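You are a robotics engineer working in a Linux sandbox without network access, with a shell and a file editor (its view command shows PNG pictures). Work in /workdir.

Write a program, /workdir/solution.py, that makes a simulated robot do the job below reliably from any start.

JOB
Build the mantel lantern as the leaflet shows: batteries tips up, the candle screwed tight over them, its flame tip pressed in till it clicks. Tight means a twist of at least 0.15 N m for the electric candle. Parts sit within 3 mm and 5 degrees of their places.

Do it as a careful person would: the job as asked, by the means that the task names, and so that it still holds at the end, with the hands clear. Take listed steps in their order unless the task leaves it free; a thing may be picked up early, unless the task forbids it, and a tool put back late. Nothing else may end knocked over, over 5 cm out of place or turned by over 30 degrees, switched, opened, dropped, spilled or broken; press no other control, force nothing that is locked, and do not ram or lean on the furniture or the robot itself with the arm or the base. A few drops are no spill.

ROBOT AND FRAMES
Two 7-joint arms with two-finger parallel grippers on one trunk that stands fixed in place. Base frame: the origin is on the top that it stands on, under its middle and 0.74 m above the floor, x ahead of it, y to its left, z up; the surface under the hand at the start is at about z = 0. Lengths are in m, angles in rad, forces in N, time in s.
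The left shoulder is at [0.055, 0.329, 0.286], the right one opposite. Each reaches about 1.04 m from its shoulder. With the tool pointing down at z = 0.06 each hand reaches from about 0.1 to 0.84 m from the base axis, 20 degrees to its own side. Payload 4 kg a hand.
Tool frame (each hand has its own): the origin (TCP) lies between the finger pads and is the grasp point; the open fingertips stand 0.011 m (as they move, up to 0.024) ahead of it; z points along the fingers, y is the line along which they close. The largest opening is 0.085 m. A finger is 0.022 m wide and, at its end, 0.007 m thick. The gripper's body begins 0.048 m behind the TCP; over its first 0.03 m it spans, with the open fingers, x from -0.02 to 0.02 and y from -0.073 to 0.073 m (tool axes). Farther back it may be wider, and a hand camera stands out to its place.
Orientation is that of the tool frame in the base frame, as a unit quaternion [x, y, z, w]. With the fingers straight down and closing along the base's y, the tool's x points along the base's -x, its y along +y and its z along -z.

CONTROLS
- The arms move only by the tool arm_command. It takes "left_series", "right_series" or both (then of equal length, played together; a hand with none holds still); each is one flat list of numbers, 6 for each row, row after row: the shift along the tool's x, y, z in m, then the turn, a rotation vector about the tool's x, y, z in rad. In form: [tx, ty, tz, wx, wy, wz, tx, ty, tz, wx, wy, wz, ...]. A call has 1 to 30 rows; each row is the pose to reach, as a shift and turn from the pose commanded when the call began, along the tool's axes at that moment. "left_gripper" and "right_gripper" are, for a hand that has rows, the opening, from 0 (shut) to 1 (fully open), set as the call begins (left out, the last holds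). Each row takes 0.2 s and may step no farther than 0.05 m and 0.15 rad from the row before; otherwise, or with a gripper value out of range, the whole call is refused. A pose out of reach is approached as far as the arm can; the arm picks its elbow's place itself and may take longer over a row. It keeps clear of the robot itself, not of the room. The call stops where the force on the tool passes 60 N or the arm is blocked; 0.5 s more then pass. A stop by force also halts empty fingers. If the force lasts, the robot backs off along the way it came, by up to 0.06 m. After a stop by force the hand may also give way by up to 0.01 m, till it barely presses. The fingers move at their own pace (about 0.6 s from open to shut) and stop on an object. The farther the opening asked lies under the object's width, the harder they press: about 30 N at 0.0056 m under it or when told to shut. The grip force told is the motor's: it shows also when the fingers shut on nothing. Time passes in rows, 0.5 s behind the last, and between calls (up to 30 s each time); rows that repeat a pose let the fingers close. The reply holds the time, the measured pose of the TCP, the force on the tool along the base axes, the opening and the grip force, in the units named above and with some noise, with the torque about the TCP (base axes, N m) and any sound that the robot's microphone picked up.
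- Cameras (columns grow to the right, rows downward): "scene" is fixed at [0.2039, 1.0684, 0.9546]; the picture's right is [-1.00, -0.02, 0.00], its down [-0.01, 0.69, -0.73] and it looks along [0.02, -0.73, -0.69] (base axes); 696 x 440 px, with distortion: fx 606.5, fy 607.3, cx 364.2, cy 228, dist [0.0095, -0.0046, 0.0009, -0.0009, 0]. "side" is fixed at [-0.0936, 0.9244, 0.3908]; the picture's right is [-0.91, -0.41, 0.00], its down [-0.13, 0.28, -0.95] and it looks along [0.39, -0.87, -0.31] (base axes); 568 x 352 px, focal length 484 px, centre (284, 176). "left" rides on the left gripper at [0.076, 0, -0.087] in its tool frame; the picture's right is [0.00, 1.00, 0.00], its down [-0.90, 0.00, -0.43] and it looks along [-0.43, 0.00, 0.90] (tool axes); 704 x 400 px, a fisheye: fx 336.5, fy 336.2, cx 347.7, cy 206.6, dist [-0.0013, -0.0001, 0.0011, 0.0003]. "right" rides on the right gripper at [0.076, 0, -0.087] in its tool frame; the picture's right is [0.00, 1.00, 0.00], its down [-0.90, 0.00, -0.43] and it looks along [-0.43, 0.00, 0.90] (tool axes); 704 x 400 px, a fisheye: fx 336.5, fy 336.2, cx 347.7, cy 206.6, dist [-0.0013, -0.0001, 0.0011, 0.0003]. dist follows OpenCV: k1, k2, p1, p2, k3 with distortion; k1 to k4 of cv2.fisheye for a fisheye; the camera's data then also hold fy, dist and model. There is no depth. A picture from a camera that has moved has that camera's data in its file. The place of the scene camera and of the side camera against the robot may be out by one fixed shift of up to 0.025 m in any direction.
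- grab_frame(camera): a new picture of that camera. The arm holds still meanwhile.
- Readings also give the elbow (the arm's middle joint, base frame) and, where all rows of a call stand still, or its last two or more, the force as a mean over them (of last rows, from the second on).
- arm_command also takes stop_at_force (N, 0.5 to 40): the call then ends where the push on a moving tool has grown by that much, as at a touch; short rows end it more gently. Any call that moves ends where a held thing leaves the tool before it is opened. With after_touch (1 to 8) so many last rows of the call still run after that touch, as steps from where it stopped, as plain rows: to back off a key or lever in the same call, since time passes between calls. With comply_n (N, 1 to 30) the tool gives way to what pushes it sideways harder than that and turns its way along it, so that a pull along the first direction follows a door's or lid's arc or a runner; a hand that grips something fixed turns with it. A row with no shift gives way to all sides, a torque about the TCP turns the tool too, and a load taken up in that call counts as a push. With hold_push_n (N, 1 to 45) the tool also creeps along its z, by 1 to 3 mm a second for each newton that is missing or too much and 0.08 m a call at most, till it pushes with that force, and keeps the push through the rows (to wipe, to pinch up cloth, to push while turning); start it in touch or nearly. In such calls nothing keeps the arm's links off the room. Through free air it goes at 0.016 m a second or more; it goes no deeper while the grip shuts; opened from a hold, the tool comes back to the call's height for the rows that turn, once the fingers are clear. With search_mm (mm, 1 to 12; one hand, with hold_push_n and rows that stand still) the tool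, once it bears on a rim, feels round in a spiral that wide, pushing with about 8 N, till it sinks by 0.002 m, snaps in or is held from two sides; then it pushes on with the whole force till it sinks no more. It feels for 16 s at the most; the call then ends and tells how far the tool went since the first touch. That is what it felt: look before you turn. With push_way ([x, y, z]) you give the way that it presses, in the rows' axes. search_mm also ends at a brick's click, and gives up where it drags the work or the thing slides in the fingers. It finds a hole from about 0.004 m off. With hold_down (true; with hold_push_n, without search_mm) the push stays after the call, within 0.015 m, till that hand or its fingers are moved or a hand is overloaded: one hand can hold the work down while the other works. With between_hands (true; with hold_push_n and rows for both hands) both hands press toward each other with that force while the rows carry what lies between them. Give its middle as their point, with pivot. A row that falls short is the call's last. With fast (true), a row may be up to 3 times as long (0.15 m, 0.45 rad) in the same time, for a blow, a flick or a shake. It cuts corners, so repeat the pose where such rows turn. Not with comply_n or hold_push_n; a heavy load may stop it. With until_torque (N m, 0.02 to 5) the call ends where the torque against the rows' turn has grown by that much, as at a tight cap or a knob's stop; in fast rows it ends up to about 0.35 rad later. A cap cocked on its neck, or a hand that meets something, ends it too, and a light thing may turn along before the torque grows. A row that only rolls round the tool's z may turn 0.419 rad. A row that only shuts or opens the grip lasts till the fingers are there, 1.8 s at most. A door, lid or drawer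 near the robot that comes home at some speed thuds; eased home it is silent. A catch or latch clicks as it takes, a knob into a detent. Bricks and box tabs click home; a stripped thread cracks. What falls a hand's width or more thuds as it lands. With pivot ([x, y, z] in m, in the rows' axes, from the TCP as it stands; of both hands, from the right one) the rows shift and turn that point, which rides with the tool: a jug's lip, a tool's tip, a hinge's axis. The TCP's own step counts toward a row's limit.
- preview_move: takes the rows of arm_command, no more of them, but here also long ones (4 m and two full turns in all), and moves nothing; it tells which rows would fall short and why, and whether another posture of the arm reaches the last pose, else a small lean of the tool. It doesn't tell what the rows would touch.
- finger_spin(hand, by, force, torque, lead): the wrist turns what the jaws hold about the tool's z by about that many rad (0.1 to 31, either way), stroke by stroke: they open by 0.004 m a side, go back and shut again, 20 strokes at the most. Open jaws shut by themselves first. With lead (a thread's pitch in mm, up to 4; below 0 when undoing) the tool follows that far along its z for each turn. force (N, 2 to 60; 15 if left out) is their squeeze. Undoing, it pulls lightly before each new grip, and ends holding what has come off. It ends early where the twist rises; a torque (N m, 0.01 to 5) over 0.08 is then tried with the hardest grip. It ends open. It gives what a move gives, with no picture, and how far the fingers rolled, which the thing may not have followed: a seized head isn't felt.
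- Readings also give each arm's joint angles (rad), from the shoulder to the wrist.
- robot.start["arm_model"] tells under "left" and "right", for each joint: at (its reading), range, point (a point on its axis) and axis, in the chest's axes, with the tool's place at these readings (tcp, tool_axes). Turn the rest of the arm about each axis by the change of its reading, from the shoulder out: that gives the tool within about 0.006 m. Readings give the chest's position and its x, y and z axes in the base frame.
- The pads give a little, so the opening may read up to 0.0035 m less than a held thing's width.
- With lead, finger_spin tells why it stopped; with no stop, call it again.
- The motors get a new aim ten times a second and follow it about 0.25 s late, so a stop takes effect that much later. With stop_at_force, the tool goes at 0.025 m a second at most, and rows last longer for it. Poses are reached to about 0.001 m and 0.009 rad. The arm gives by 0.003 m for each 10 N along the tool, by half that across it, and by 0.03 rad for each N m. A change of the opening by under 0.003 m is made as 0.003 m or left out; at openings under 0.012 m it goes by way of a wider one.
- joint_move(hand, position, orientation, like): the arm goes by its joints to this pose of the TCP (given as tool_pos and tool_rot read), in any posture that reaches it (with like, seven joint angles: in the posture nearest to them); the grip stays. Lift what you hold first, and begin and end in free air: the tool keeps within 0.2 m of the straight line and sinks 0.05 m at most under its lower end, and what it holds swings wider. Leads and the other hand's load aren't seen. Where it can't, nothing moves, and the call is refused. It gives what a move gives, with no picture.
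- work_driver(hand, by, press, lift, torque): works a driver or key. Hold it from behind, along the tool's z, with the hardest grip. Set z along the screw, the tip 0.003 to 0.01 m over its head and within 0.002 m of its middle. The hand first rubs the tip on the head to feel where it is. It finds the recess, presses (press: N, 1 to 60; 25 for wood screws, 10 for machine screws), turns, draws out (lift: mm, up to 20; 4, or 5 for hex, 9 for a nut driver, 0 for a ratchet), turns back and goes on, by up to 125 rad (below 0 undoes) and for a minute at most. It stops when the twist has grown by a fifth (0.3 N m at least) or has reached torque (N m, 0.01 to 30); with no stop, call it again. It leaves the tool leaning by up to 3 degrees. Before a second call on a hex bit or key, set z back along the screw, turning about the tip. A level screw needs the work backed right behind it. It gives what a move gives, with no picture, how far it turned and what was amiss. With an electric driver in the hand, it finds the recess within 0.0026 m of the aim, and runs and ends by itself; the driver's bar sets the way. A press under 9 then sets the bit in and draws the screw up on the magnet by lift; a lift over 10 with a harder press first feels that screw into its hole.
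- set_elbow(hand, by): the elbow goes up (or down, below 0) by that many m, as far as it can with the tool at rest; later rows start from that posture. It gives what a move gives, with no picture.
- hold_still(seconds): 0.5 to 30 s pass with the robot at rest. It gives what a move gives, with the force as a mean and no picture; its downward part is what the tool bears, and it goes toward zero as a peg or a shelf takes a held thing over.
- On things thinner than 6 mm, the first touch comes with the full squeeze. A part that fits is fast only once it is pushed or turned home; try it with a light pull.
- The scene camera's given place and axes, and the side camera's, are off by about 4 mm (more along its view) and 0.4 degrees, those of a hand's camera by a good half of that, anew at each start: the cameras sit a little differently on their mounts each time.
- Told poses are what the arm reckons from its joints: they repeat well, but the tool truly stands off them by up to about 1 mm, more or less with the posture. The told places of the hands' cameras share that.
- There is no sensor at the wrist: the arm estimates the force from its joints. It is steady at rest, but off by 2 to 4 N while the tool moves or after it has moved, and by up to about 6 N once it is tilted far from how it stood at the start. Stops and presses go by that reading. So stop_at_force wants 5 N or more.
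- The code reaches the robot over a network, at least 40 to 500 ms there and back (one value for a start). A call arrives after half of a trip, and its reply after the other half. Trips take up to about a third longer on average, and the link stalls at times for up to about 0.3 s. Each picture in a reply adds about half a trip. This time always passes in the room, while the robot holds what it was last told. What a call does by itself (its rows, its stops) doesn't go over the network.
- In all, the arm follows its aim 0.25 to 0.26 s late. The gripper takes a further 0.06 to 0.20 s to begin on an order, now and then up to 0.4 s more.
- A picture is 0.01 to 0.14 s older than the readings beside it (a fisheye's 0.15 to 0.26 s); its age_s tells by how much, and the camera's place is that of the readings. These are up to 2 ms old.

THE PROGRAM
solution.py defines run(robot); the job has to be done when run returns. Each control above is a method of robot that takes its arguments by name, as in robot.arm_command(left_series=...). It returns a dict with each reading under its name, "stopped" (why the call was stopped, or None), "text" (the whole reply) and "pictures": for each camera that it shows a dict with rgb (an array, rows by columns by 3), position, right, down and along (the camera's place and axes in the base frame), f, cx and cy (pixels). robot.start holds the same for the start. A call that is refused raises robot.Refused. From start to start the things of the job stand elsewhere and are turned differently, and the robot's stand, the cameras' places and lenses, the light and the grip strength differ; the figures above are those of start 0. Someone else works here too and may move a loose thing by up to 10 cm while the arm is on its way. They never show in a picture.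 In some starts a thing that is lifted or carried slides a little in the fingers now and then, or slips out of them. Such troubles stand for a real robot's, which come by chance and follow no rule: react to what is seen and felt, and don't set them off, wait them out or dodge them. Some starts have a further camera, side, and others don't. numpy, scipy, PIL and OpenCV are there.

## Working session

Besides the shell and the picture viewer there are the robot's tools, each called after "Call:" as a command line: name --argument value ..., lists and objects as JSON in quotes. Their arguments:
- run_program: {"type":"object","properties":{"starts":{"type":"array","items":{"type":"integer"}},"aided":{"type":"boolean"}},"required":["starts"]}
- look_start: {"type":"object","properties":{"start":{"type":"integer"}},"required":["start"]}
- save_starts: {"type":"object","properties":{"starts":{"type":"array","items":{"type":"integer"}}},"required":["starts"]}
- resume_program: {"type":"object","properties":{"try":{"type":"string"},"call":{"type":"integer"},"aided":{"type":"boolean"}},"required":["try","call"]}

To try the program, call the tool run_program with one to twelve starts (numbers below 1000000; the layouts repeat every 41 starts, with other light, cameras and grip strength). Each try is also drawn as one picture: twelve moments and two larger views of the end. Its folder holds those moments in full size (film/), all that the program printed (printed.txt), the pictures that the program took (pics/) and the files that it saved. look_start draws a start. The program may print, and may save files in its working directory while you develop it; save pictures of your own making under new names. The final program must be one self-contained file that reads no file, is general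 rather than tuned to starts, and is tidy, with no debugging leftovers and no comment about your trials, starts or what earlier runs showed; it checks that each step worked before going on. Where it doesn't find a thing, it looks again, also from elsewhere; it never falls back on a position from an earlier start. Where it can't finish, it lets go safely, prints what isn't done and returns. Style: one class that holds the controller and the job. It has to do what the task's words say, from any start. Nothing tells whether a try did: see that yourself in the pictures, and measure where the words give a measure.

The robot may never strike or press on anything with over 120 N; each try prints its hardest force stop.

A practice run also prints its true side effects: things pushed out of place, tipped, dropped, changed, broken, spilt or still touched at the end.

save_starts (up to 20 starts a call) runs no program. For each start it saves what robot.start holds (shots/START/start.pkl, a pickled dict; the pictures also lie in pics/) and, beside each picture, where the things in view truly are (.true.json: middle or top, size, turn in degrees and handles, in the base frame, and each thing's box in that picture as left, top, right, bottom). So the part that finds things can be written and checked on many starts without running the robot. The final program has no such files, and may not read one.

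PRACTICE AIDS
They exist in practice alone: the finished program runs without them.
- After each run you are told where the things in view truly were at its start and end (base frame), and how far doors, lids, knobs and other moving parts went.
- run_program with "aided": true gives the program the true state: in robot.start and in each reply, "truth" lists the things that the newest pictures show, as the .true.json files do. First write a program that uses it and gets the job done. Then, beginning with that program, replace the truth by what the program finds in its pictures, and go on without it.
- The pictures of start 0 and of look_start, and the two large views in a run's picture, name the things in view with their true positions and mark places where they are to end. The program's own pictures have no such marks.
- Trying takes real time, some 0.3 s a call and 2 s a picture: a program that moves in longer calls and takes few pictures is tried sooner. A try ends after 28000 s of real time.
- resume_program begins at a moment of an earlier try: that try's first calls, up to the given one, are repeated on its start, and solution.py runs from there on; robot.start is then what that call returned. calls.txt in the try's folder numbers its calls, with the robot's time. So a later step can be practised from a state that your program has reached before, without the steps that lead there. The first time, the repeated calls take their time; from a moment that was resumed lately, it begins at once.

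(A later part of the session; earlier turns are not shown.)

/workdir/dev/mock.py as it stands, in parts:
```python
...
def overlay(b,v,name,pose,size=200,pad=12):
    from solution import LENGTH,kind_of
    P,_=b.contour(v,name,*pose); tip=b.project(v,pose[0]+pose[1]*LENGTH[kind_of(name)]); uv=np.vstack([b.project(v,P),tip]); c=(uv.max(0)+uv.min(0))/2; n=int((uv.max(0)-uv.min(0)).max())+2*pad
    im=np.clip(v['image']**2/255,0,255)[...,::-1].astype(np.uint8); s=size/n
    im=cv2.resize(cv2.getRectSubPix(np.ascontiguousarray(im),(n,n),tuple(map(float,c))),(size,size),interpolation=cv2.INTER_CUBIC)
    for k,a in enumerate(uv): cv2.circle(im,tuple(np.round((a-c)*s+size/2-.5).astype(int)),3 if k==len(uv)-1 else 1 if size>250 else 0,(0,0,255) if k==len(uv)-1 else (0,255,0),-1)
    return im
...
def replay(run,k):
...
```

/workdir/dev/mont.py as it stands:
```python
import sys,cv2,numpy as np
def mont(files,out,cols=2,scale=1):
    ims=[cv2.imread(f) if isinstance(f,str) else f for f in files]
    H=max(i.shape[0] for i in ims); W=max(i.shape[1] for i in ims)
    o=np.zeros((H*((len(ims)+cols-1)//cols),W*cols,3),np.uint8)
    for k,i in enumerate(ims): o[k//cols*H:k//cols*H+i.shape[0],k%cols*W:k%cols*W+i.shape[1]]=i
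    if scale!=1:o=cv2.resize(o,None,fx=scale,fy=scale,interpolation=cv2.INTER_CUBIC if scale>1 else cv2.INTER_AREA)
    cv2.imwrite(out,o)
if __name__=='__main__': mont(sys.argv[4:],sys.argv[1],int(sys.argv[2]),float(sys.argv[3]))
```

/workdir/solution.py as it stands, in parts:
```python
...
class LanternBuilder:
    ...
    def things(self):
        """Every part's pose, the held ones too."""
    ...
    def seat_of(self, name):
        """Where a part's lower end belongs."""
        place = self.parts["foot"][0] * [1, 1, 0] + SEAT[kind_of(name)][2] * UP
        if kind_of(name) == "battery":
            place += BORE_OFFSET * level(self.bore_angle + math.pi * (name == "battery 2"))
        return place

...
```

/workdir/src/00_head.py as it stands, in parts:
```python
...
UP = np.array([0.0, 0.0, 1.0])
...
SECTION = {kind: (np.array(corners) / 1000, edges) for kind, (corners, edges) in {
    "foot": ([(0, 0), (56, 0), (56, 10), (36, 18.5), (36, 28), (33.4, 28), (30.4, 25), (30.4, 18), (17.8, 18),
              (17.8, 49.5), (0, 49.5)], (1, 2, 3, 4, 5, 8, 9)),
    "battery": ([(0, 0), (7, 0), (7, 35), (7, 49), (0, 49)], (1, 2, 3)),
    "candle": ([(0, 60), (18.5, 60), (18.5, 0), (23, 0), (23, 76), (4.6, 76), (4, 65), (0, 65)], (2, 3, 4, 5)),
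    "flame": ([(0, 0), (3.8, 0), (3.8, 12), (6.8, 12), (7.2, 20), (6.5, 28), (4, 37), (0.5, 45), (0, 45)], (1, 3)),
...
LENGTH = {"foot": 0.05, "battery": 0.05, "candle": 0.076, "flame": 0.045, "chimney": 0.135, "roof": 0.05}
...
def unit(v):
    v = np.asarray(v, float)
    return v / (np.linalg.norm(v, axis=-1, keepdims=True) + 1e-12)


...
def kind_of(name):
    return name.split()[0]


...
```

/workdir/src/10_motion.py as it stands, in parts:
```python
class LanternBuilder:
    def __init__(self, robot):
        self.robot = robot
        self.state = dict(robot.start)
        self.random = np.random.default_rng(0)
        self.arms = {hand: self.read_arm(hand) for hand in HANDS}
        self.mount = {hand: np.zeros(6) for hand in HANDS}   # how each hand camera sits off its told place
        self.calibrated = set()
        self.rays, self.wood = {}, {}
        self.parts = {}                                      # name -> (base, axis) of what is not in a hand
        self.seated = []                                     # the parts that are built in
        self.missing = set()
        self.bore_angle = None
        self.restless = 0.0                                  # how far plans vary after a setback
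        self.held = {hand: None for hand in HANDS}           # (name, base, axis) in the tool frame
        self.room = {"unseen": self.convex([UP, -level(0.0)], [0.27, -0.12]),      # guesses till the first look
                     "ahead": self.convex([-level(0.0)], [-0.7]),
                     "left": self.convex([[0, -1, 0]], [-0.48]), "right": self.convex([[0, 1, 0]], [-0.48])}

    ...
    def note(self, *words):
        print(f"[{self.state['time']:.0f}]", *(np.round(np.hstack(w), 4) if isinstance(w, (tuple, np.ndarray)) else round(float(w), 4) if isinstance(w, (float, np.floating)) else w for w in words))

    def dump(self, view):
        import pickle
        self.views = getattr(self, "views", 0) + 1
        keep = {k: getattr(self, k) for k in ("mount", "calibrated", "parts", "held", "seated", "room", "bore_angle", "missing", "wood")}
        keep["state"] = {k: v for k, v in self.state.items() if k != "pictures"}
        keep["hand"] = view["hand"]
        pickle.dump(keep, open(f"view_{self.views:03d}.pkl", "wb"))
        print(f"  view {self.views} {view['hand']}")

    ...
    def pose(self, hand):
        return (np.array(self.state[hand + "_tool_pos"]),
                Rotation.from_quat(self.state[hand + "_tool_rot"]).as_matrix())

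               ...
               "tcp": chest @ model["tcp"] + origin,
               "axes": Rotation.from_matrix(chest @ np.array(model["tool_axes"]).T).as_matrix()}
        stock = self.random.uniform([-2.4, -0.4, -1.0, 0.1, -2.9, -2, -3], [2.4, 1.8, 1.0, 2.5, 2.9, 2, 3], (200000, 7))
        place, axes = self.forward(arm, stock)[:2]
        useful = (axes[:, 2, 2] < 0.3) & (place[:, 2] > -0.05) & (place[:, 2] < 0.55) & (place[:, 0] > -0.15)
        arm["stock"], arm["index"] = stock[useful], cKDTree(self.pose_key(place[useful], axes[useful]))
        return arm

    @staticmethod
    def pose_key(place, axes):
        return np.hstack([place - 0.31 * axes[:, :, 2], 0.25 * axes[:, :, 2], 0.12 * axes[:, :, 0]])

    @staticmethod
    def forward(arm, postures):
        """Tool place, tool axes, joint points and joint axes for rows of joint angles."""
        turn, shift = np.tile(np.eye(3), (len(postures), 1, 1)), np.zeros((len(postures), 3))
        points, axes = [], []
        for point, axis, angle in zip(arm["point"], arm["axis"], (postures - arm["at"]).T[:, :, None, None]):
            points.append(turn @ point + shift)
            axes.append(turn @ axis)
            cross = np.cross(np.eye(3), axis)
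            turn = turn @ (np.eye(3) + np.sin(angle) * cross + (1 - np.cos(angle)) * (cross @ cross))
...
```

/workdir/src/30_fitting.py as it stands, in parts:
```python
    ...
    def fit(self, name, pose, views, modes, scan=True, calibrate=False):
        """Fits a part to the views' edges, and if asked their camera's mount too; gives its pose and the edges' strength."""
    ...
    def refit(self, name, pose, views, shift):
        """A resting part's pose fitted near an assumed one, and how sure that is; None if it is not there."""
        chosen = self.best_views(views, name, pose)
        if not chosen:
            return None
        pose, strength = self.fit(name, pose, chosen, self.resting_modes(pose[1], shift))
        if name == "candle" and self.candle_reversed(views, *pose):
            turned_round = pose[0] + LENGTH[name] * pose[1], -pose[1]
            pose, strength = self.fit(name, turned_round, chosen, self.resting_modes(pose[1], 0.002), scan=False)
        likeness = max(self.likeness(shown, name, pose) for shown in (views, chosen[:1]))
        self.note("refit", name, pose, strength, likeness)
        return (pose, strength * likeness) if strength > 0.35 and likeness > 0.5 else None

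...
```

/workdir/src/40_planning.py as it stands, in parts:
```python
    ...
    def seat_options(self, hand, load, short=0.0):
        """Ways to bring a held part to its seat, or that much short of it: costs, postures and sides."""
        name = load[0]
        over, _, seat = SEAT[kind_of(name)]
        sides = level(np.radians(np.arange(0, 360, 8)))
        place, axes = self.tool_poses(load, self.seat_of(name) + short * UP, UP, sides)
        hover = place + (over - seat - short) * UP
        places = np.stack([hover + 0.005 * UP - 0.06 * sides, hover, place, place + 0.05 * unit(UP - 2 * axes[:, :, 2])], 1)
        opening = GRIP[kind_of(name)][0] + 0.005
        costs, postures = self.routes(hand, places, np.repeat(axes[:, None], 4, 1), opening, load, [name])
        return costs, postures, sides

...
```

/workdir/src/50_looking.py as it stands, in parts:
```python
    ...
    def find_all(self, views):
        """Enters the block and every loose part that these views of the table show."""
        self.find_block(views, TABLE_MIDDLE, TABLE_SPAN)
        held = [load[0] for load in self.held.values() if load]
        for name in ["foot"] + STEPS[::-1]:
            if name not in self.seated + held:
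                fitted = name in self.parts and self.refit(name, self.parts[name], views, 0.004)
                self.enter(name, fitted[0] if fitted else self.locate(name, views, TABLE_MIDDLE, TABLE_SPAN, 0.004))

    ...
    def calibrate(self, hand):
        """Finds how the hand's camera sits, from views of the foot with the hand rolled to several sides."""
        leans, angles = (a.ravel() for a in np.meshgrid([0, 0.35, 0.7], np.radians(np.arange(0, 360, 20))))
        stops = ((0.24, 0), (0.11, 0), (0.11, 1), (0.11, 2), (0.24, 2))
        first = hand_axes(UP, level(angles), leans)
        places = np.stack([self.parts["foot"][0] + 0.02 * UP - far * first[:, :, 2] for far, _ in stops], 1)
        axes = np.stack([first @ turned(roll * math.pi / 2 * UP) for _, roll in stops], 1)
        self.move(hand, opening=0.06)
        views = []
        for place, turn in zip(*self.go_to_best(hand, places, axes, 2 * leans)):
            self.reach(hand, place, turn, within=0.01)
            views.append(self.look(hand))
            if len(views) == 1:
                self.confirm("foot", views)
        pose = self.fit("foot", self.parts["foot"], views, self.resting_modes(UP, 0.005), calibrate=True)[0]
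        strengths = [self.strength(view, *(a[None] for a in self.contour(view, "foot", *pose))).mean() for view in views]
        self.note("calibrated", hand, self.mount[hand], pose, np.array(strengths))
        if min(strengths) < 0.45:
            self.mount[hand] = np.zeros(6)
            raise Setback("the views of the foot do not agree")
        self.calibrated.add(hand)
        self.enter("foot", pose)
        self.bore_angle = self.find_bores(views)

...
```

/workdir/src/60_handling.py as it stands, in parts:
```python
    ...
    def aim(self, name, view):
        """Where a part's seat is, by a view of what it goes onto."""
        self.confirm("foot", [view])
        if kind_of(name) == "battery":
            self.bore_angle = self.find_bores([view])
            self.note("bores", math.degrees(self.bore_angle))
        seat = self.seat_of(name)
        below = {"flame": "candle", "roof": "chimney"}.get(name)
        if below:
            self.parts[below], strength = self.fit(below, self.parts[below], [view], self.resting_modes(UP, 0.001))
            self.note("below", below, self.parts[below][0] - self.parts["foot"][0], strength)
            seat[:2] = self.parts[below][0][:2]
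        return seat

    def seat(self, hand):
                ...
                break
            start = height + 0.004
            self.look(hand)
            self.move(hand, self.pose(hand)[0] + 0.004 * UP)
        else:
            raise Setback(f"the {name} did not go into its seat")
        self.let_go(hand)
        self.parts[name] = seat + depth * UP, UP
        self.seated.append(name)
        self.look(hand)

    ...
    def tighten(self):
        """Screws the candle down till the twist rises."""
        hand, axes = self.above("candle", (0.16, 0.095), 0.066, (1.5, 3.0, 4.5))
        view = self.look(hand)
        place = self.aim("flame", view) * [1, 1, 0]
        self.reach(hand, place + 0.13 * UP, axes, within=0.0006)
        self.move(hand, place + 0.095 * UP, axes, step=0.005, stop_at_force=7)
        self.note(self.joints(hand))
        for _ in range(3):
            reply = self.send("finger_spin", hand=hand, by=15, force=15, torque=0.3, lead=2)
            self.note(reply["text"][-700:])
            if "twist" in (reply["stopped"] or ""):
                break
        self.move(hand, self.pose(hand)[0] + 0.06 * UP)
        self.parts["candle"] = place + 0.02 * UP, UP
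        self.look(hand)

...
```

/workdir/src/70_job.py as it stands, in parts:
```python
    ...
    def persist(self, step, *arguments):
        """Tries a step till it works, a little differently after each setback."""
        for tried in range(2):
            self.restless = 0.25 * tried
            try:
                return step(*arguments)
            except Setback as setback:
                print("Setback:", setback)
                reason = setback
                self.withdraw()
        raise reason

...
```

```bash
cd /workdir && cat dev/mock.py dev/sv.py; cat runs/016_start4/printed.txt | head -80; ls runs/016_start4 runs/016_start4/film; cat summ.py | head -30
```

```text
import sys,pickle,time,json; sys.path.insert(0,'.'); sys.path.insert(0,'dev')
import numpy as np
from scipy.spatial.transform import Rotation
np.set_printoptions(precision=4,suppress=True,linewidth=170)
class Mock:
    "kinematics only"
    class Refused(Exception): pass
    def __init__(s,i):
        s.i=i; s.start=pickle.load(open(f'shots/{i}/start.pkl','rb')); s.b=None; s.log=[]
    def put(s,h,q):
        p,R=s.b.forward(s.b.arms[h],np.array([q]))[:2]
        return {h+'_tool_pos':p[0].tolist(),h+'_tool_rot':Rotation.from_matrix(R[0]).as_quat().tolist(),h+'_joint angles':list(q),'stopped':None,'text':''}
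    def joint_move(s,hand,position,orientation,like):
        s.log.append(('jm',hand,np.round(position,3))); return s.put(hand,np.array(like))
    def arm_command(s,**k):
        out={'stopped':None,'text':''}
        for h in('left','right'):
            if h+'_series' in k:
                p,R=s.b.pose(h); q=s.b.joints(h)
                for r in np.reshape(k[h+'_series'],(-1,6)):
                    q=s.b.inverse(h,(p+R@r[:3])[None],(R@Rotation.from_rotvec(r[3:]).as_matrix())[None],q[None],8,False)[0][0]
                out.update(s.put(h,q))
                if h+'_gripper' in k: out[h+'_grip_width']=k[h+'_gripper']*.085
        return out
    def grab_frame(s,camera): return {'pictures':{}}
def truth(i):
    out={}
    import glob
    for f in glob.glob(f'shots/{i}/pics/*.true.json'):
        for t in json.load(open(f)) if isinstance(json.load(open(f)),list) else json.load(open(f))['things']:
            out[(t['name'],tuple(np.round(t.get('middle',t.get('top')),3)))]=t
    return list(out.values())
import glob,cv2
def truth(i):
    th={}
    for f in glob.glob(f'shots/{i}/pics/*.true.json'):
        for t in json.load(open(f))['things']: th[(t['name'],tuple(t['centre']))]=t
    out={}; nb=0
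    for (n,c),t in sorted(th.items()):
        n={'tip':'flame'}.get(n.split()[-1],n.split()[-1]); c=np.array(c); y=np.radians(t['yaw'])
        if n=='battery': nb+=1; n=f'battery {nb}'
        if n in('leaflet','block'): out[n]=(c,y); continue
        L={'foot':.05,'battery':.05,'candle':.076,'flame':.045,'chimney':.135,'roof':.05}[n.split()[0]]
        a=np.array([0,0,1.])
        if t['tilt']>45:
            y+={'candle':np.pi,'flame':-np.pi/2,'battery':np.pi}[n.split()[0]]; a=np.array([np.cos(y),np.sin(y),0])
        out[n]=(c-a*L/2,a)
    if i==22: out['block']=(np.array([.19,.085,.009]),-np.pi/2)
    return out
def loadpic(f):
    p=json.load(open(f.replace('.png','.json'))); p['rgb']=cv2.imread(f)[:,:,::-1].copy(); return p
SURVEYS={int(d.split('start')[1]):d for d in sorted(glob.glob('runs/01[45]_start*'))}
def survey_pics(i):
    return [f for f in sorted(glob.glob(SURVEYS[i]+'/pics/*.png')) if 'left' in f or 'right' in f]
def view_of(b,f,opening=None):
    "offline view from a saved hand picture"
    CAMERA_AT=np.array([.076,0,-.087])
    p=loadpic(f); h='left' if 'left' in f.split('/')[-1] else 'right'
    A=Rotation.from_matrix(np.column_stack([p['right'],p['down'],p['along']])).as_matrix()
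    M=np.array([[0,-.902,-.4317],[1,0,0],[0,-.4317,.902]]); R=Rotation.from_matrix(A@M.T).as_matrix()
    b.state[h+'_tool_pos']=p['position']-R@CAMERA_AT; b.state[h+'_tool_rot']=Rotation.from_matrix(R).as_quat()
    if opening is not None: b.state[h+'_grip_width']=opening
    return b.read_picture(h,p)
def survey_views(i):
    from solution import LanternBuilder
    r=Mock(i); b=r.b=LanternBuilder(r); F=survey_pics(i)
    V=[view_of(b,f) for f in F[:2]]
    for h in('left','right'): b.state[h+'_joint angles']=[0.6,0.1,0.3,1.5,0,1.5,0]
    return b,V+[view_of(b,f,0.) for f in F[2:]]
def overlay(b,v,name,pose,size=200,pad=12):
    from solution import LENGTH,kind_of
    P,_=b.contour(v,name,*pose); tip=b.project(v,pose[0]+pose[1]*LENGTH[kind_of(name)]); uv=np.vstack([b.project(v,P),tip]); c=(uv.max(0)+uv.min(0))/2; n=int((uv.max(0)-uv.min(0)).max())+2*pad
    im=np.clip(v['image']**2/255,0,255)[...,::-1].astype(np.uint8); s=size/n
    im=cv2.resize(cv2.getRectSubPix(np.ascontiguousarray(im),(n,n),tuple(map(float,c))),(size,size),interpolation=cv2.INTER_CUBIC)
    for k,a in enumerate(uv): cv2.circle(im,tuple(np.round((a-c)*s+size/2-.5).astype(int)),3 if k==len(uv)-1 else 1 if size>250 else 0,(0,0,255) if k==len(uv)-1 else (0,255,0),-1)
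    return im
def true_world(i):
    from solution import LanternBuilder,level,UP
    r=Mock(i); b=r.b=LanternBuilder(r); T=truth(i); b.room={}; b.calibrated={'left','right'}
    c,y=T.pop('leaflet'); b.room['leaflet']=b.box(c[:2],y,[((1,0,0),.218),((-1,0,0),.218),((0,0,1),.272),((0,1,0),.1),((0,-.891,.454),.093),((0,0,-1),0)])
    back=round((y+np.pi/2)/(np.pi/2))%4
    b.room['wall']=b.convex([-level(back*np.pi/2)],[-(.45 if back else (.75 if c[0]>.5 else .68))])
    for k,o in enumerate({0:(.73,min(.64,.64+c[1]),None,.73),1:(1.03,.43,.13,None),3:(1.03,None,.13,.43)}[back]):
        if o: b.room[f'board {k}']=b.convex([-level(k*np.pi/2),UP],[-o,.17])
    if 'block' in T:
        c,y=T.pop('block'); b.room['block']=b.box(c[:2],y,[((1,0,0),.076),((-1,0,0),.076),((0,1,0),.026),((0,-1,0),.026),((0,0,1),.019)])
    b.parts=T
    b.bore_angle=[np.radians(t['yaw']) for f in glob.glob(f'shots/{i}/pics/*.true.json') for t in json.load(open(f))['things'] if t['name']=='lantern foot'][0]
    for h in('left','right'): b.state.update(r.put(h,[0.6,0.1,0.3,1.5,0,1.5,0]))
    return b
def replay(run,k):
    "builder state and view at view number k of a run"
    from solution import LanternBuilder
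    run=glob.glob(f'runs/{run}*')[0]; i=int(run.split('start')[1])%41
    r=Mock(i if i<30 else 0); b=r.b=getattr(replay,'b',None) or LanternBuilder(r); replay.b=b; b.note=lambda *w:print(*[np.round(np.hstack(x),4) if isinstance(x,(tuple,np.ndarray)) else x for x in w])
    d=pickle.load(open(f'{run}/view_{k:03d}.pkl','rb')); h=d.pop('hand'); b.rays={}
    for n,v in d.items(): setattr(b,n,v)
    f=[f for f in sorted(glob.glob(run+'/pics/*.png')) if '/000_' not in f][k-1]
    v=b.read_picture(h,loadpic(f))
    if 'leaflet' in b.room: b.cover_convex(v,b.room['leaflet'])
    return b,v
def full(b,v,things=None):
    im=np.clip(v['image']**2/255,0,255)[...,::-1].astype(np.uint8).copy()
    for n,p in (b.things() if things is None else things).items():
        for a in b.project(v,b.contour(v,n,*p)[0]): cv2.circle(im,tuple(np.round(a).astype(int)),0,(0,255,0),-1)
    return im
# python3 dev/sv.py run scale cols views... : views with the believed contours
from mock import *
from mont import mont
ims=[]
for k in sys.argv[4:]:
    b,v=replay(sys.argv[1],int(k)); im=full(b,v)[:,70:634]; cv2.putText(im,k,(5,20),0,.6,(0,255,255),2); ims.append(im)
mont(ims,'v/a.png',int(sys.argv[3]),float(sys.argv[2]))
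  view 1 left
  view 2 left
  view 3 left
  view 4 right
  view 5 right
  view 6 right
[33] refit foot [ 4.485e-01 -1.220e-02 -7.000e-04  0.000e+00  0.000e+00  1.000e+00] 0.6768 0.9954
[33] refit roof [ 2.836e-01  2.560e-02 -8.000e-04  0.000e+00  0.000e+00  1.000e+00] 0.7394 0.9088
[33] refit chimney [ 6.130e-02  1.683e-01 -2.000e-04  0.000e+00  0.000e+00  1.000e+00] 0.5697 0.9445
[33] refit flame [ 0.6275 -0.0214  0.007  -0.0254 -0.9997  0.    ] 0.6742 0.8043
[33] refit candle [0.5644 0.2398 0.0224 0.2294 0.9733 0.    ] 0.7455 1.001
[33] refit candle [0.571  0.2721 0.0228 0.2272 0.9738 0.    ] 0.4207 0.6947
[33] refit battery 2 [ 7.596e-01 -6.420e-02 -8.000e-04  0.000e+00  0.000e+00  1.000e+00] 0.7528 1.0054
[33] refit battery 2 [ 5.534e-01 -3.210e-02 -7.000e-04  0.000e+00  0.000e+00  1.000e+00] 0.7481 0.9665
[33] refit battery 1 [ 5.534e-01 -3.210e-02 -7.000e-04  0.000e+00  0.000e+00  1.000e+00] 0.7481 0.9665
  view 7 left
[54] refit foot [ 4.461e-01 -1.100e-02 -8.000e-04  0.000e+00  0.000e+00  1.000e+00] 0.706 0.8818
  view 8 left
  view 9 left
  view 10 left
  view 11 left
[68] calibrated left [ 0.0007 -0.0008 -0.0001 -0.0054  0.0032  0.0016] [ 4.48e-01 -1.19e-02 -8.00e-04  0.00e+00  0.00e+00  1.00e+00] [0.7003 0.6466 0.6881 0.6792 0.7218]
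  view 12 right
[85] refit foot [ 0.4474 -0.0122 -0.002   0.      0.      1.    ] 0.6835 0.9603
  view 13 right
  view 14 right
  view 15 right
  view 16 right
[99] calibrated right [ 0.002  -0.0018 -0.0022 -0.0077 -0.0033 -0.0019] [ 0.4477 -0.0127 -0.0021  0.      0.      1.    ] [0.691  0.6509 0.7026 0.6758 0.7033]
[99] refit foot [ 0.4482 -0.0123 -0.0028  0.      0.      1.    ] 0.6774 0.9647
[99] refit roof [ 0.2838  0.0253 -0.0017  0.      0.      1.    ] 0.7386 0.905
[99] refit chimney [6.160e-02 1.686e-01 1.000e-04 0.000e+00 0.000e+00 1.000e+00] 0.5703 0.9462
[99] refit flame [ 0.6306 -0.0199  0.0057 -0.0098 -1.      0.    ] 0.661 0.8043
[99] refit candle [0.5648 0.2399 0.0212 0.2291 0.9734 0.    ] 0.7452 1.0003
[99] refit battery 2 [ 0.7605 -0.0632 -0.0018  0.      0.      1.    ] 0.7527 1.01
[99] refit battery 1 [ 0.5538 -0.0304 -0.0019  0.      0.      1.    ] 0.7481 0.9855
[99] plan battery 1 1.3617 right [ 0.  0. -1.] [-0.5   -0.866  0.   ]
  view 17 right
[113] refit battery 1 [ 0.5524 -0.031  -0.0029  0.      0.      1.    ] 0.7257 0.668
  view 18 right
[115] refit battery 1 [ 0.5528 -0.0304 -0.0044  0.      0.      1.    ] 0.7335 0.7138
[118] grasp None [-0.0002  0.0003  0.0003]
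  view 19 right
[122] load battery 1 [-0.0009  0.0002 -0.0001] [0.012  0.0011 0.0001] 0.6896 0.6894
[122] refit foot [ 0.4473 -0.0133 -0.0027  0.      0.      1.    ] 0.6981 0.9076
[122] bores 80.5
  view 20 right
[126] load battery 1 [ 0.0002 -0.0002  0.    ] [-0.0029  0.003  -0.    ] 0.6321 0.6532
[130] lower battery 1 0.0525 [ 0.4491 -0.0038  0.0525] None [ 1.7 -0.5  0.7]
[133] lower battery 1 0.0415 [ 0.4486 -0.0041  0.0417] None [2.  1.4 2.1]
[135] lower battery 1 0.018 [ 0.4491 -0.0042  0.0171] None [ 2.8  1.5 -0.5]
  view 21 right
[138] plan battery 2 2.4458 right [ 0.2588  0.     -0.9659] [0.9781 0.2079 0.    ]
  view 22 right
[150] refit battery 2 [ 0.7603 -0.063  -0.0022  0.      0.      1.    ] 0.6174 0.2169
[150] refit battery 2 [ 7.606e-01 -6.310e-02 -3.000e-04  0.000e+00  0.000e+00  1.000e+00] 0.6071 0.2169
Setback: the battery 2 is not where it was
  view 23 left
  view 24 left
  view 25 left
  view 26 right
  view 27 right
  view 28 right
[190] refit foot [ 0.4484 -0.0125 -0.0031  0.      0.      1.    ] 0.6619 0.9597
[190] refit roof [ 0.2838  0.0257 -0.0021  0.      0.      1.    ] 0.7249 0.9529
[190] refit chimney [6.160e-02 1.685e-01 1.000e-04 0.000e+00 0.000e+00 1.000e+00] 0.575 0.9499
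[190] refit flame [ 0.631  -0.0199  0.0045 -0.0069 -1.      0.    ] 0.6692 0.8003
[190] refit candle [0.5649 0.2399 0.0205 0.2259 0.9742 0.    ] 0.7614 0.9929
[190] refit battery 2 [ 0.7603 -0.063  -0.0015  0.      0.      1.    ] 0.7524 1.01
[190] plan battery 2 2.4493 left [ 0.2588  0.     -0.9659] [ 0.9135 -0.4067  0.    ]
  view 29 left
[208] refit battery 2 [ 0.7601 -0.0631 -0.0018  0.      0.      1.    ] 0.5848 0.2169
[208] refit battery 2 [ 7.603e-01 -6.330e-02 -2.000e-04  0.000e+00  0.000e+00  1.000e+00] 0.5704 0.2169
[208] refit battery 2 [ 0.7165 -0.0781  0.007   0.8937  0.4487  0.    ] 0.4692 0.4149
Setback: the battery 2 is not where it was
Not done: the battery 2 is not where it was
runs/016_start4:
calls.txt
film
film.png
pics
printed.txt
solution.py
view_001.pkl
view_002.pkl
view_003.pkl
view_004.pkl
view_005.pkl
view_006.pkl
view_007.pkl
view_008.pkl
view_009.pkl
view_010.pkl
view_011.pkl
view_012.pkl
view_013.pkl
view_014.pkl
view_015.pkl
view_016.pkl
view_017.pkl
view_018.pkl
view_019.pkl
view_020.pkl
view_021.pkl
view_022.pkl
view_023.pkl
view_024.pkl
view_025.pkl
view_026.pkl
view_027.pkl
view_028.pkl
view_029.pkl

runs/016_start4/film:
00_0s.png
01_13s.png
02_32s.png
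03_53s.png
04_66s.png
05_84s.png
06_109s.png
07_123s.png
08_138s.png
09_159s.png
10_189s.png
11_208s.png
import json,pickle,glob,sys
for i in range(30):
    s=pickle.load(open(f'shots/{i}/start.pkl','rb'))
    th={}
    for f in glob.glob(f'shots/{i}/pics/*.true.json'):
        for t in json.load(open(f))['things']:
            th[(t['name'],tuple(t['centre']))]=t
    print('==',i,list(s['pictures']),'L',s['left_tool_pos'],'R',s['right_tool_pos'], 'chest',s['chest position'])
    print('   '+'; '.join(f"{k[0].split()[-1]} {t['centre'][0]:.3f},{t['centre'][1]:.3f},{t['centre'][2]:.3f} y{t['yaw']:.0f} t{t['tilt']}" for k,t in sorted(th.items())))
    if len(sys.argv)>1: print('   '+'; '.join(f"{k[0].split()[-1]} {t['size']}" for k,t in sorted(th.items())))
```

View /workdir/start0/pics/000_scene.png

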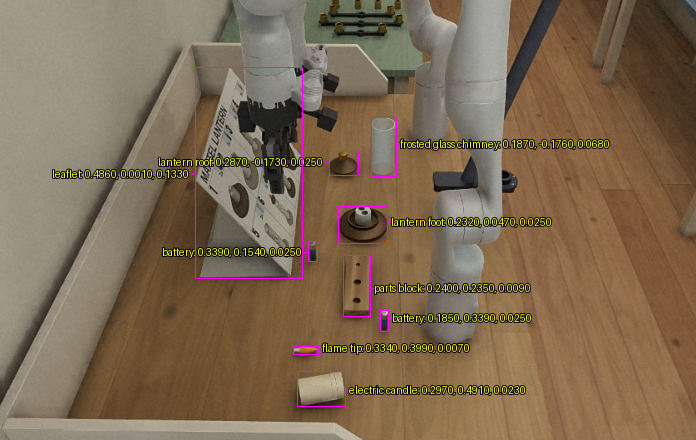

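```bash
cd /workdir && python3 - <<'E'
import re
def sub(f,a,b,n=1):
    s=open(f).read(); assert s.count(a)>=1,(f,a); open(f,'w').write(s.replace(a,b) if n==0 else s.replace(a,b,n))
open('dev/ed.py','w').write('''def sub(f,a,b,n=1):
    f=f if '/' in f else __import__('glob').glob('src/'+f+'*')[0]
    s=open(f).read(); assert s.count(a)>=1,(f,a); assert n==0 or s.count(a)==n,(s.count(a),a); open(f,'w').write(s.replace(a,b))
''')
sub('src/10_motion.py','''        print(f"[{self.state['time']:.0f}]", *(np.round(np.hstack(w), 4) if isinstance(w, (tuple, np.ndarray)) else round(float(w), 4) if isinstance(w, (float, np.floating)) else w for w in words))''',
'''        np.set_printoptions(suppress=True, linewidth=200)
        print(f"[{self.state['time']:.0f}]", *(np.round(np.hstack(w), 4) if isinstance(w, (tuple, np.ndarray)) else round(float(w), 4) if isinstance(w, (float, np.floating)) else w for w in words), file=open("log.txt", "a"))''')
sub('src/10_motion.py','''        print(f"  view {self.views} {view['hand']}")''','''        self.note("view", self.views, view["hand"])''')
sub('src/30_fitting.py','''    @staticmethod
    def resting_modes(axis, shift, turn=0.15, lift=0.0007):
        """The ways in which a part on the table may differ from its assumed pose."""
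        modes = np.diag([shift, shift, lift, 0, 0, turn])
        return modes[[0, 1, 2] if abs(axis[2]) > 0.7 else [0, 1, 2, 5]]
''','''    def fit_resting(self, name, pose, views, shift, **options):
        """Fits a part that stands or lies, at about the height that the table or its seat gives it."""
        kind, (base, axis) = kind_of(name), pose
        lying = abs(axis[2]) < 0.7
        if name in self.seated:
            height = self.seated[name]
        else:
            height = SECTION[kind][0][:, 0].max() if lying else LENGTH[kind] * (axis[2] < 0)
        modes = np.diag([shift, shift, 0.0004 if kind == "foot" else 0.0001, 0, 0, 0.15])[[0, 1, 2, 5][:3 + lying]]
        return self.fit(name, (np.r_[base[:2], height], axis), views, modes, **options)
''')
sub('src/30_fitting.py','self.fit(name, pose, chosen, self.resting_modes(pose[1], shift))','self.fit_resting(name, pose, chosen, shift)')
sub('src/30_fitting.py','self.fit(name, turned_round, chosen, self.resting_modes(pose[1], 0.002), scan=False)','self.fit_resting(name, turned_round, chosen, 0.002, scan=False)')
sub('src/30_fitting.py','''        return (pose, strength * likeness) if strength > 0.35 and likeness > 0.5 else None''','''        end_on = abs(unit(chosen[0]["eye"] - pose[0]) @ pose[1]) > 0.93      # its side and colours are then hidden
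        there = strength > 0.35 and likeness > 0.5 or end_on and strength > 0.5 and likeness > 0.15
        return (pose, strength * likeness) if there else None''')
sub('src/50_looking.py','self.fit("foot", self.parts["foot"], views, self.resting_modes(UP, 0.005), calibrate=True)[0]','self.fit_resting("foot", self.parts["foot"], views, 0.005, calibrate=True)[0]')
sub('src/50_looking.py','if name not in self.seated + held:','if name not in self.seated and name not in held:')
sub('src/60_handling.py','self.fit(below, self.parts[below], [view], self.resting_modes(UP, 0.001))','self.fit_resting(below, self.parts[below], [view], 0.001)')
sub('src/60_handling.py','self.seated.append(name)','self.seated[name] = depth')
sub('src/60_handling.py','''        self.parts["candle"] = place + 0.02 * UP, UP
''','''        self.parts["candle"], self.seated["candle"] = (place + 0.02 * UP, UP), 0.02
''')
sub('src/10_motion.py','self.seated = []                                     # the parts that are built in','self.seated = {}                                     # name -> height of what is built in')
sub('src/70_job.py','''                print("Setback:", setback)
''','''                print("Setback:", setback)
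                self.note("Setback:", setback)
''')
sub('src/40_planning.py','hover + 0.005 * UP - 0.06 * sides','hover + 0.005 * UP - 0.045 * sides')
E
./build.sh
```

```text
(no output)
```

Call:
run_program --starts '[4]'

```text
start 4: the program ran to its end; ended at 323 s after 203 calls; force stops 0; side effects: ml flame is still touched; picture: runs/017_start4/film.png
truly, at the start (base frame, m): lantern foot middle [0.448, -0.013, 0.025], turned -99.0 degrees; battery middle [0.76, -0.063, 0.025], turned 175.0 degrees; battery middle [0.553, -0.031, 0.025], turned -61.0 degrees; frosted glass chimney middle [0.061, 0.168, 0.068], turned 24.0 degrees; lantern roof middle [0.284, 0.025, 0.025], turned -122.0 degrees; electric candle middle [0.574, 0.276, 0.023], turned -103.0 degrees; flame tip middle [0.629, -0.043, 0.007], turned -4.0 degrees; leaflet middle [0.52, -0.277, 0.133], turned 164.0 degrees; parts block middle [0.635, 0.06, 0.009], turned -180.0 degrees
truly, at the end (base frame, m): lantern foot middle [0.448, -0.013, 0.025], turned -99.0 degrees; battery middle [0.461, -0.12, 0.007], turned 20.0 degrees; battery middle [0.449, -0.005, 0.045], turned -36.0 degrees; frosted glass chimney middle [0.061, 0.168, 0.068], turned 24.0 degrees; lantern roof middle [0.284, 0.025, 0.025], turned -122.0 degrees; electric candle middle [0.456, 0.012, 0.074], turned 66.0 degrees; flame tip middle [0.471, 0.026, 0.133], turned 51.0 degrees; parts block middle [0.635, 0.06, 0.009], turned -180.0 degrees; leaflet middle [0.52, -0.277, 0.133], turned 164.0 degrees
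Setback: the foot is not where it was
Setback: the foot is not where it was
Setback: the foot is not where it was
Not done: the foot is not where it was
```

```bash
cd /workdir && sed -n '/plan battery 1/,$p' runs/017_start4/log.txt | cut -c1-330
```

```text
[103] plan battery 1 1.9112 right [ 0.  0. -1.] [-0.5   -0.866  0.   ]
[119] view 17 right
[119] refit battery 1 [ 0.5522 -0.0315 -0.      0.      0.      1.    ] 0.7062 0.7463
[121] view 18 right
[121] refit battery 1 [ 0.5518 -0.0314 -0.      0.      0.      1.    ] 0.7205 0.6811
[124] grasp None [ 0.0006 -0.0003 -0.0002]
[129] view 19 right
[129] load battery 1 [-0.0014  0.0003 -0.0001] [ 0.0227 -0.0013  0.0002] 0.6825 0.6938
[129] refit foot [ 0.4472 -0.0133 -0.0003  0.      0.      1.    ] 0.7095 0.9711
[129] bores 80.5
[132] view 20 right
[132] load battery 1 [0.0005 0.0002 0.0002] [-0.0021 -0.0005 -0.    ] 0.6419 0.6627
[137] lower battery 1 0.0525 [ 0.4481 -0.0048  0.0522] None [ 1.3 -0.5 -1.1]
[139] lower battery 1 0.0415 [ 0.4483 -0.0046  0.0413] None [1.4 1.6 1.4]
[142] lower battery 1 0.018 [ 0.4482 -0.0051  0.02  ] None [ 1.8 -0.1  3.3]
[145] view 21 right
[145] plan battery 2 2.9255 right [-0.2588  0.     -0.9659] [-0.809  -0.5878  0.    ]
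[152] view 22 right
[152] refit battery 2 [ 0.7575 -0.0635 -0.      0.      0.      1.    ] 0.7204 0.9703
[155] view 23 right
[155] refit battery 2 [ 0.7571 -0.0641 -0.      0.      0.      1.    ] 0.709 0.9471
[160] grasp None [-0.0005  0.0005 -0.0007]
[166] view 24 right
[166] load battery 2 [-0.0048  0.0003  0.0053] [ 0.0106  0.0074 -0.0027] 0.5866 0.7659
[166] refit foot [ 0.4473 -0.0128 -0.0004  0.      0.      1.    ] 0.6547 0.9135
[166] bores 81.5
[169] view 25 right
[169] load battery 2 [ 0.0003 -0.0001 -0.0002] [-0.0076  0.0053  0.002 ] 0.7197 0.734
[172] lower battery 2 0.0525 [ 0.4462 -0.0214  0.0528] None [ 1.8  0.7 -0.2]
[175] lower battery 2 0.0415 [ 0.4469 -0.0209  0.0456] stopped in row 10 (right hand): the force on the tool changed by as much as was asked; the commanded pose now lies on the row's line, as far along as the tool got [0.1 0.3 1.3]
[176] lower battery 2 0.018 [ 0.4469 -0.0204  0.0453] stopped in row 4 (right hand): the force on the tool changed by as much as was asked; the commanded pose now lies on the row's line, as far along as the tool got [1.5 1.8 0.2]
[180] view 26 right
[180] plan candle 0.7507 left [ 0.8192  0.     -0.5736] [ 0. -0. -1.]
[189] view 27 left
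[189] refit candle [0.5646 0.24   0.0228 0.2259 0.9742 0.    ] 0.7371 0.5401
[192] view 28 left
[192] refit candle [0.5641 0.2401 0.023  0.2262 0.9741 0.    ] 0.5665 0.2782
[196] grasp None [-0.0001  0.0001 -0.0009]
[210] view 29 left
[210] load candle [0.0017 0.0021 0.0134] [-0.0866 -0.027  -0.1075] 0.6073 0.7494
[210] refit foot [ 0.4399 -0.0239  0.0001  0.      0.      1.    ] 0.8055 0.1254
[210] Setback: the foot is not where it was
[219] view 30 right
[224] view 31 right
[229] view 32 right
[229] refit foot [ 0.4477 -0.013  -0.0002  0.      0.      1.    ] 0.6461 0.9347
[229] refit roof [ 0.2836  0.0264 -0.      0.      0.      1.    ] 0.7054 0.9512
[229] refit chimney [0.0593 0.1711 0.     0.     0.     1.    ] 0.5408 0.8822
[229] refit flame [ 0.6296 -0.0209  0.0072  0.0291 -0.9996  0.    ] 0.6826 0.8043
[235] view 33 left
[235] load candle [ 0.     -0.      0.0001] [-0.0037 -0.0016 -0.0039] 0.7124 0.6589
[235] refit foot [ 0.4483 -0.0125  0.      0.      0.      1.    ] 0.8105 0.1994
[238] view 34 left
[238] load candle [0.     0.0002 0.0001] [0.0002 0.0022 0.0001] 0.6998 0.6971
[243] lower candle 0.0525 [ 0.4481 -0.0124  0.0522] None [-0.3 -1.3 -0.4]
[245] lower candle 0.0415 [ 0.4481 -0.0127  0.0456] stopped in row 9 (left hand): the force on the tool changed by as much as was asked; the commanded pose now lies on the row's line, as far along as the tool got [0.5 0.6 1. ]
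[247] lower candle 0.022 [ 0.4485 -0.0122  0.0456] stopped in row 4 (left hand): the force on the tool changed by as much as was asked; the commanded pose now lies on the row's line, as far along as the tool got [-0.3  0.6  1.2]
[250] view 35 left
[258] view 36 right
[258] refit foot [ 0.4477 -0.0128  0.      0.      0.      1.    ] 0.6334 0.8327
[258] below candle [-0.0001  0.0013  0.024 ] 0.1844
[262] [ 0.492  0.698 -0.311  1.597  0.253  0.88   2.51 ]
[264] 1.06]
left_torque: [0.06, 0.08, -0.25]
left_grip_width: 0.0536
left_grasp_force: 0.1
left_joint angles: [0.031, 0.201, 0.04, 1.599, -0.009, 1.346, 2.009]
left_elbow: [0.1441, 0.3329, 0.6978]
right_tool_pos: [0.443, -0.0102, 0.1069]
right_tool_rot: [-0.133, 0.991, 0.001, 0.002]
right_force: [2.0, 2.9, -0.3]
right_mean force: [-1.77, 3.05, 3.25]
right_torque: [-0.44, 0.39, 0.13]
right_grip_width: 0.0
right_grasp_force: 19.4
right_joint angles: [0.499, 0.686, -0.314, 1.602, 0.255, 0.89, 2.501]
right_elbow: [0.2961, -0.208, 0.613]
chest position: [0.0, -0.0001, 0.2856]
chest axes: [[1.0, 0.0, 0.0], [0.0, 1.0, 0.0], [0.0, 0.0, 1.0]]
fingers rolled: 0.0
strokes: 0
stopped: the grip shut on nothing
[266] torque: [0.04, 0.09, -0.25]
left_grip_width: 0.0536
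left_grasp_force: 0.0
left_joint angles: [0.031, 0.201, 0.04, 1.599, -0.009, 1.346, 2.009]
left_elbow: [0.1441, 0.3329, 0.6978]
right_tool_pos: [0.443, -0.0101, 0.1069]
right_tool_rot: [-0.133, 0.991, 0.001, 0.002]
right_force: [2.5, 2.9, -0.5]
right_mean force: [2.37, 2.96, -0.51]
right_torque: [-0.44, 0.4, 0.14]
right_grip_width: 0.0
right_grasp_force: 19.6
right_joint angles: [0.499, 0.686, -0.314, 1.602, 0.255, 0.888, 2.501]
right_elbow: [0.2961, -0.208, 0.613]
chest position: [0.0, -0.0001, 0.2856]
chest axes: [[1.0, 0.0, 0.0], [0.0, 1.0, 0.0], [0.0, 0.0, 1.0]]
fingers rolled: 0.0
strokes: 0
stopped: the jaws are shut, and hold nothing
[268] _torque: [0.05, 0.12, -0.25]
left_grip_width: 0.0536
left_grasp_force: 0.0
left_joint angles: [0.031, 0.201, 0.04, 1.599, -0.009, 1.346, 2.009]
left_elbow: [0.1441, 0.3329, 0.6978]
right_tool_pos: [0.443, -0.01, 0.1069]
right_tool_rot: [-0.133, 0.991, 0.001, 0.002]
right_force: [2.6, 2.9, -0.6]
right_mean force: [2.56, 2.86, -0.56]
right_torque: [-0.45, 0.38, 0.14]
right_grip_width: 0.0
right_grasp_force: 19.5
right_joint angles: [0.499, 0.686, -0.314, 1.602, 0.255, 0.888, 2.501]
right_elbow: [0.2961, -0.208, 0.613]
chest position: [0.0, -0.0001, 0.2856]
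chest axes: [[1.0, 0.0, 0.0], [0.0, 1.0, 0.0], [0.0, 0.0, 1.0]]
fingers rolled: 0.0
strokes: 0
stopped: the jaws are shut, and hold nothing
[270] view 37 right
[270] plan flame 2.6008 left [ 0.9976  0.     -0.0698] [-0. -0. -1.]
[280] view 38 left
[280] refit flame [ 0.629  -0.0206  0.0072 -0.0016 -1.      0.    ] 0.7385 0.9917
[282] view 39 left
[282] refit flame [ 0.6288 -0.0207  0.0072 -0.0002 -1.      0.    ] 0.718 0.9509
[288] grasp None [ 0.0001 -0.0004  0.0027]
[300] view 40 left
[300] load flame [0.0002 0.0006 0.0003] [-0.0003 -0.0027 -0.0046] 0.6038 0.6194
[300] refit foot [ 0.4477 -0.0128  0.      0.      0.      1.    ] 0.0 0.1729
[300] Setback: the foot is not where it was
[308] view 41 right
[312] view 42 right
[317] view 43 right
[317] refit foot [ 0.4478 -0.0127 -0.0001  0.      0.      1.    ] 0.6644 0.7988
[317] refit roof [ 0.2836  0.0263 -0.      0.      0.      1.    ] 0.7193 0.9485
[317] refit chimney [0.059  0.1717 0.     0.     0.     1.    ] 0.542 0.8763
[323] view 44 left
[323] load flame [ 0. -0.  0.] [-0.0001  0.001  -0.0021] 0.6226 0.6388
[323] refit foot [ 0.4478 -0.0127  0.      0.      0.      1.    ] 0.0 0.1729
[323] Setback: the foot is not where it was
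```

View /workdir/runs/017_start4/film.png

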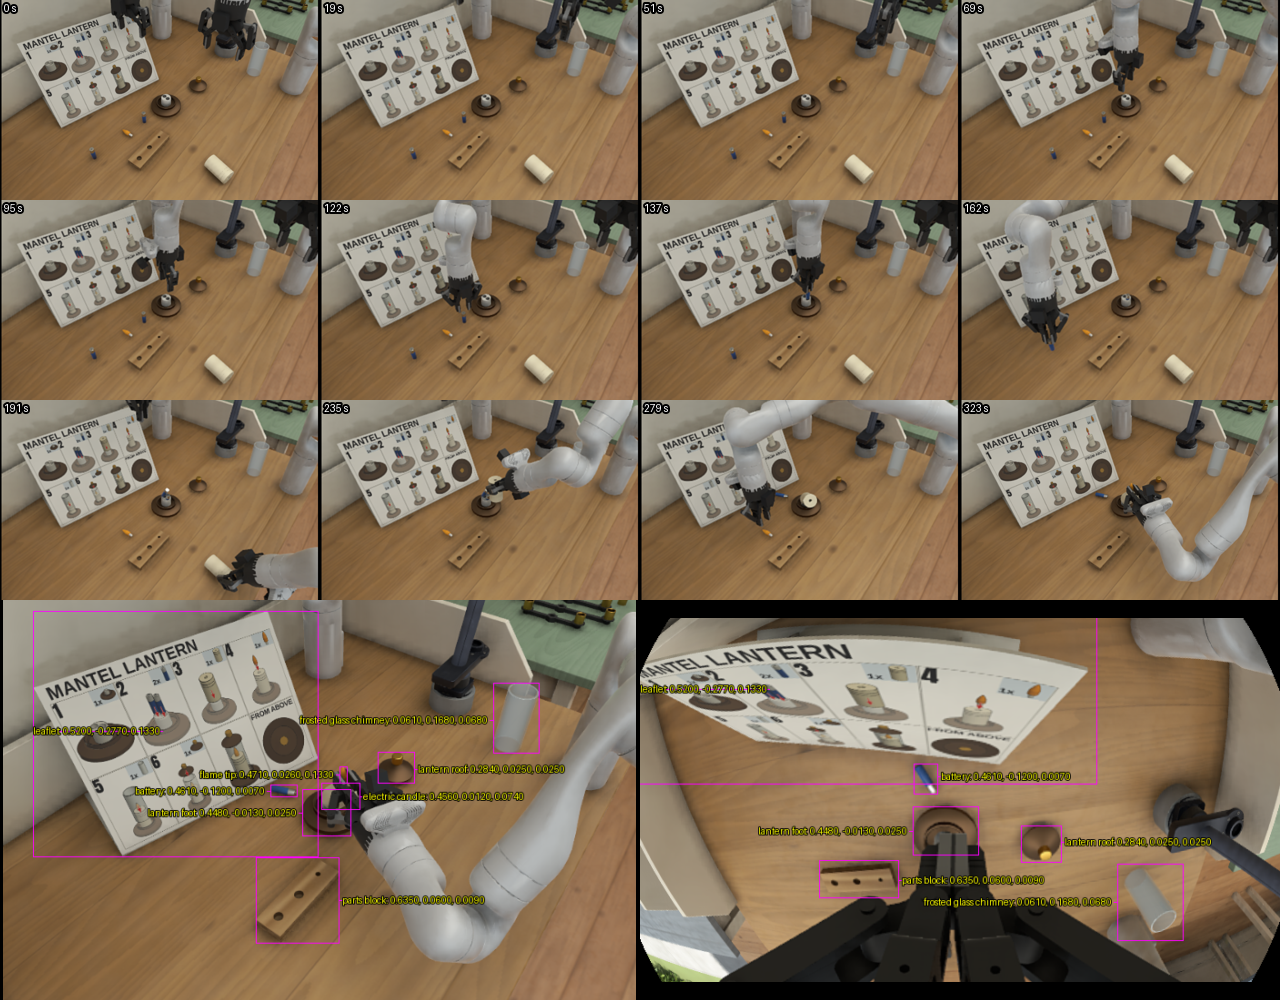

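```bash
cd /workdir && python3 dev/sv.py 017 0.9 3 22 23 24 25 26 29 && grep -n "calibrated" runs/017_start4/log.txt
```

```text
22:[72] calibrated left [ 0.0003 -0.0001 -0.0006 -0.0042  0.0044  0.0021] [ 0.4481 -0.0118 -0.      0.      0.      1.    ] [0.706  0.635  0.6965 0.681  0.7195]
29:[103] calibrated right [ 0.002  -0.0014 -0.004  -0.0094 -0.0034 -0.0021] [ 0.4476 -0.0128 -0.0001  0.      0.      1.    ] [0.6923 0.6621 0.7029 0.6837 0.7049]
```

View /workdir/v/a.png

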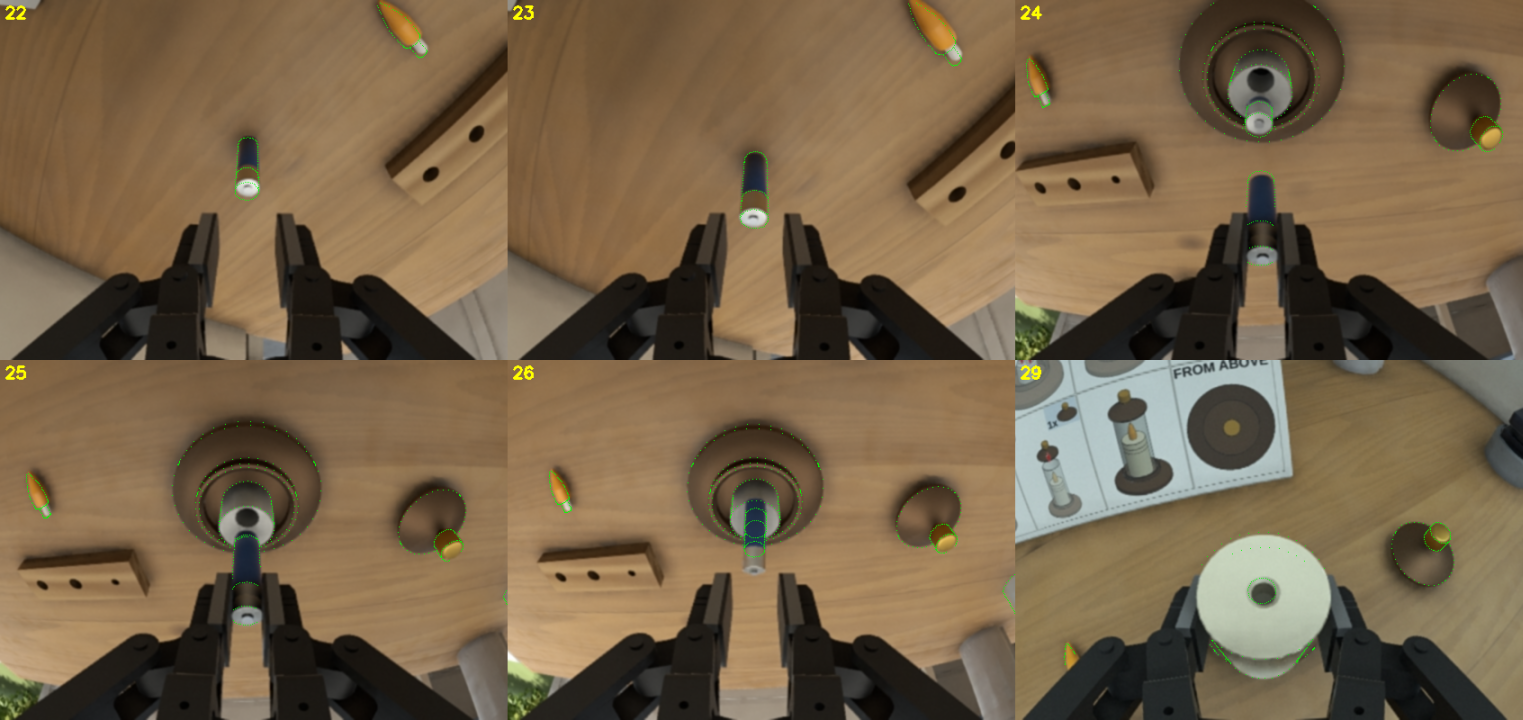

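```bash
cd /workdir && cat > dev/u1.py <<'E'
from mock import *
from mont import mont
from solution import *
V=[]
for k in (26,30,31,32):
    b,v=replay('017',k); V.append(v)
    b.held={'left':None,'right':None}
foot=b.parts['foot']; print(foot, b.bore_angle, b.seat_of('battery 2'))
b.parts.pop('candle',None)
p=(b.seat_of('battery 2')+.027*UP,UP); b.parts['battery 2']=p
f,s=b.fit('foot',foot,V,np.diag([.002,.002,.002,0,0,0])[:3],scan=False); print('foot',f,s)
q,s=b.fit('battery 2',p,V,np.diag([.002,.002,.003,.05,.05,0])[:5]); print(q,s)
ims=[overlay(b,v,'battery 2',q,380,25) for v in V]
for k in (24,25):
    b,v=replay('017',k); ims.append(overlay(b,v,'battery 2',b.things()['battery 2'],380,15))
mont(ims,'v/a.png',3,1)
E
python3 dev/u1.py
```

```text
(array([ 0.4473, -0.0128, -0.0004]), array([0., 0., 1.])) 1.422443340375379 [ 0.4461 -0.0213  0.02  ]
foot (array([ 0.4479, -0.0122, -0.0006]), array([0., 0., 1.])) 0.6628333
(array([ 0.4457, -0.0259,  0.0387]), array([0.0411, 0.2259, 0.9733])) 0.6185907
```

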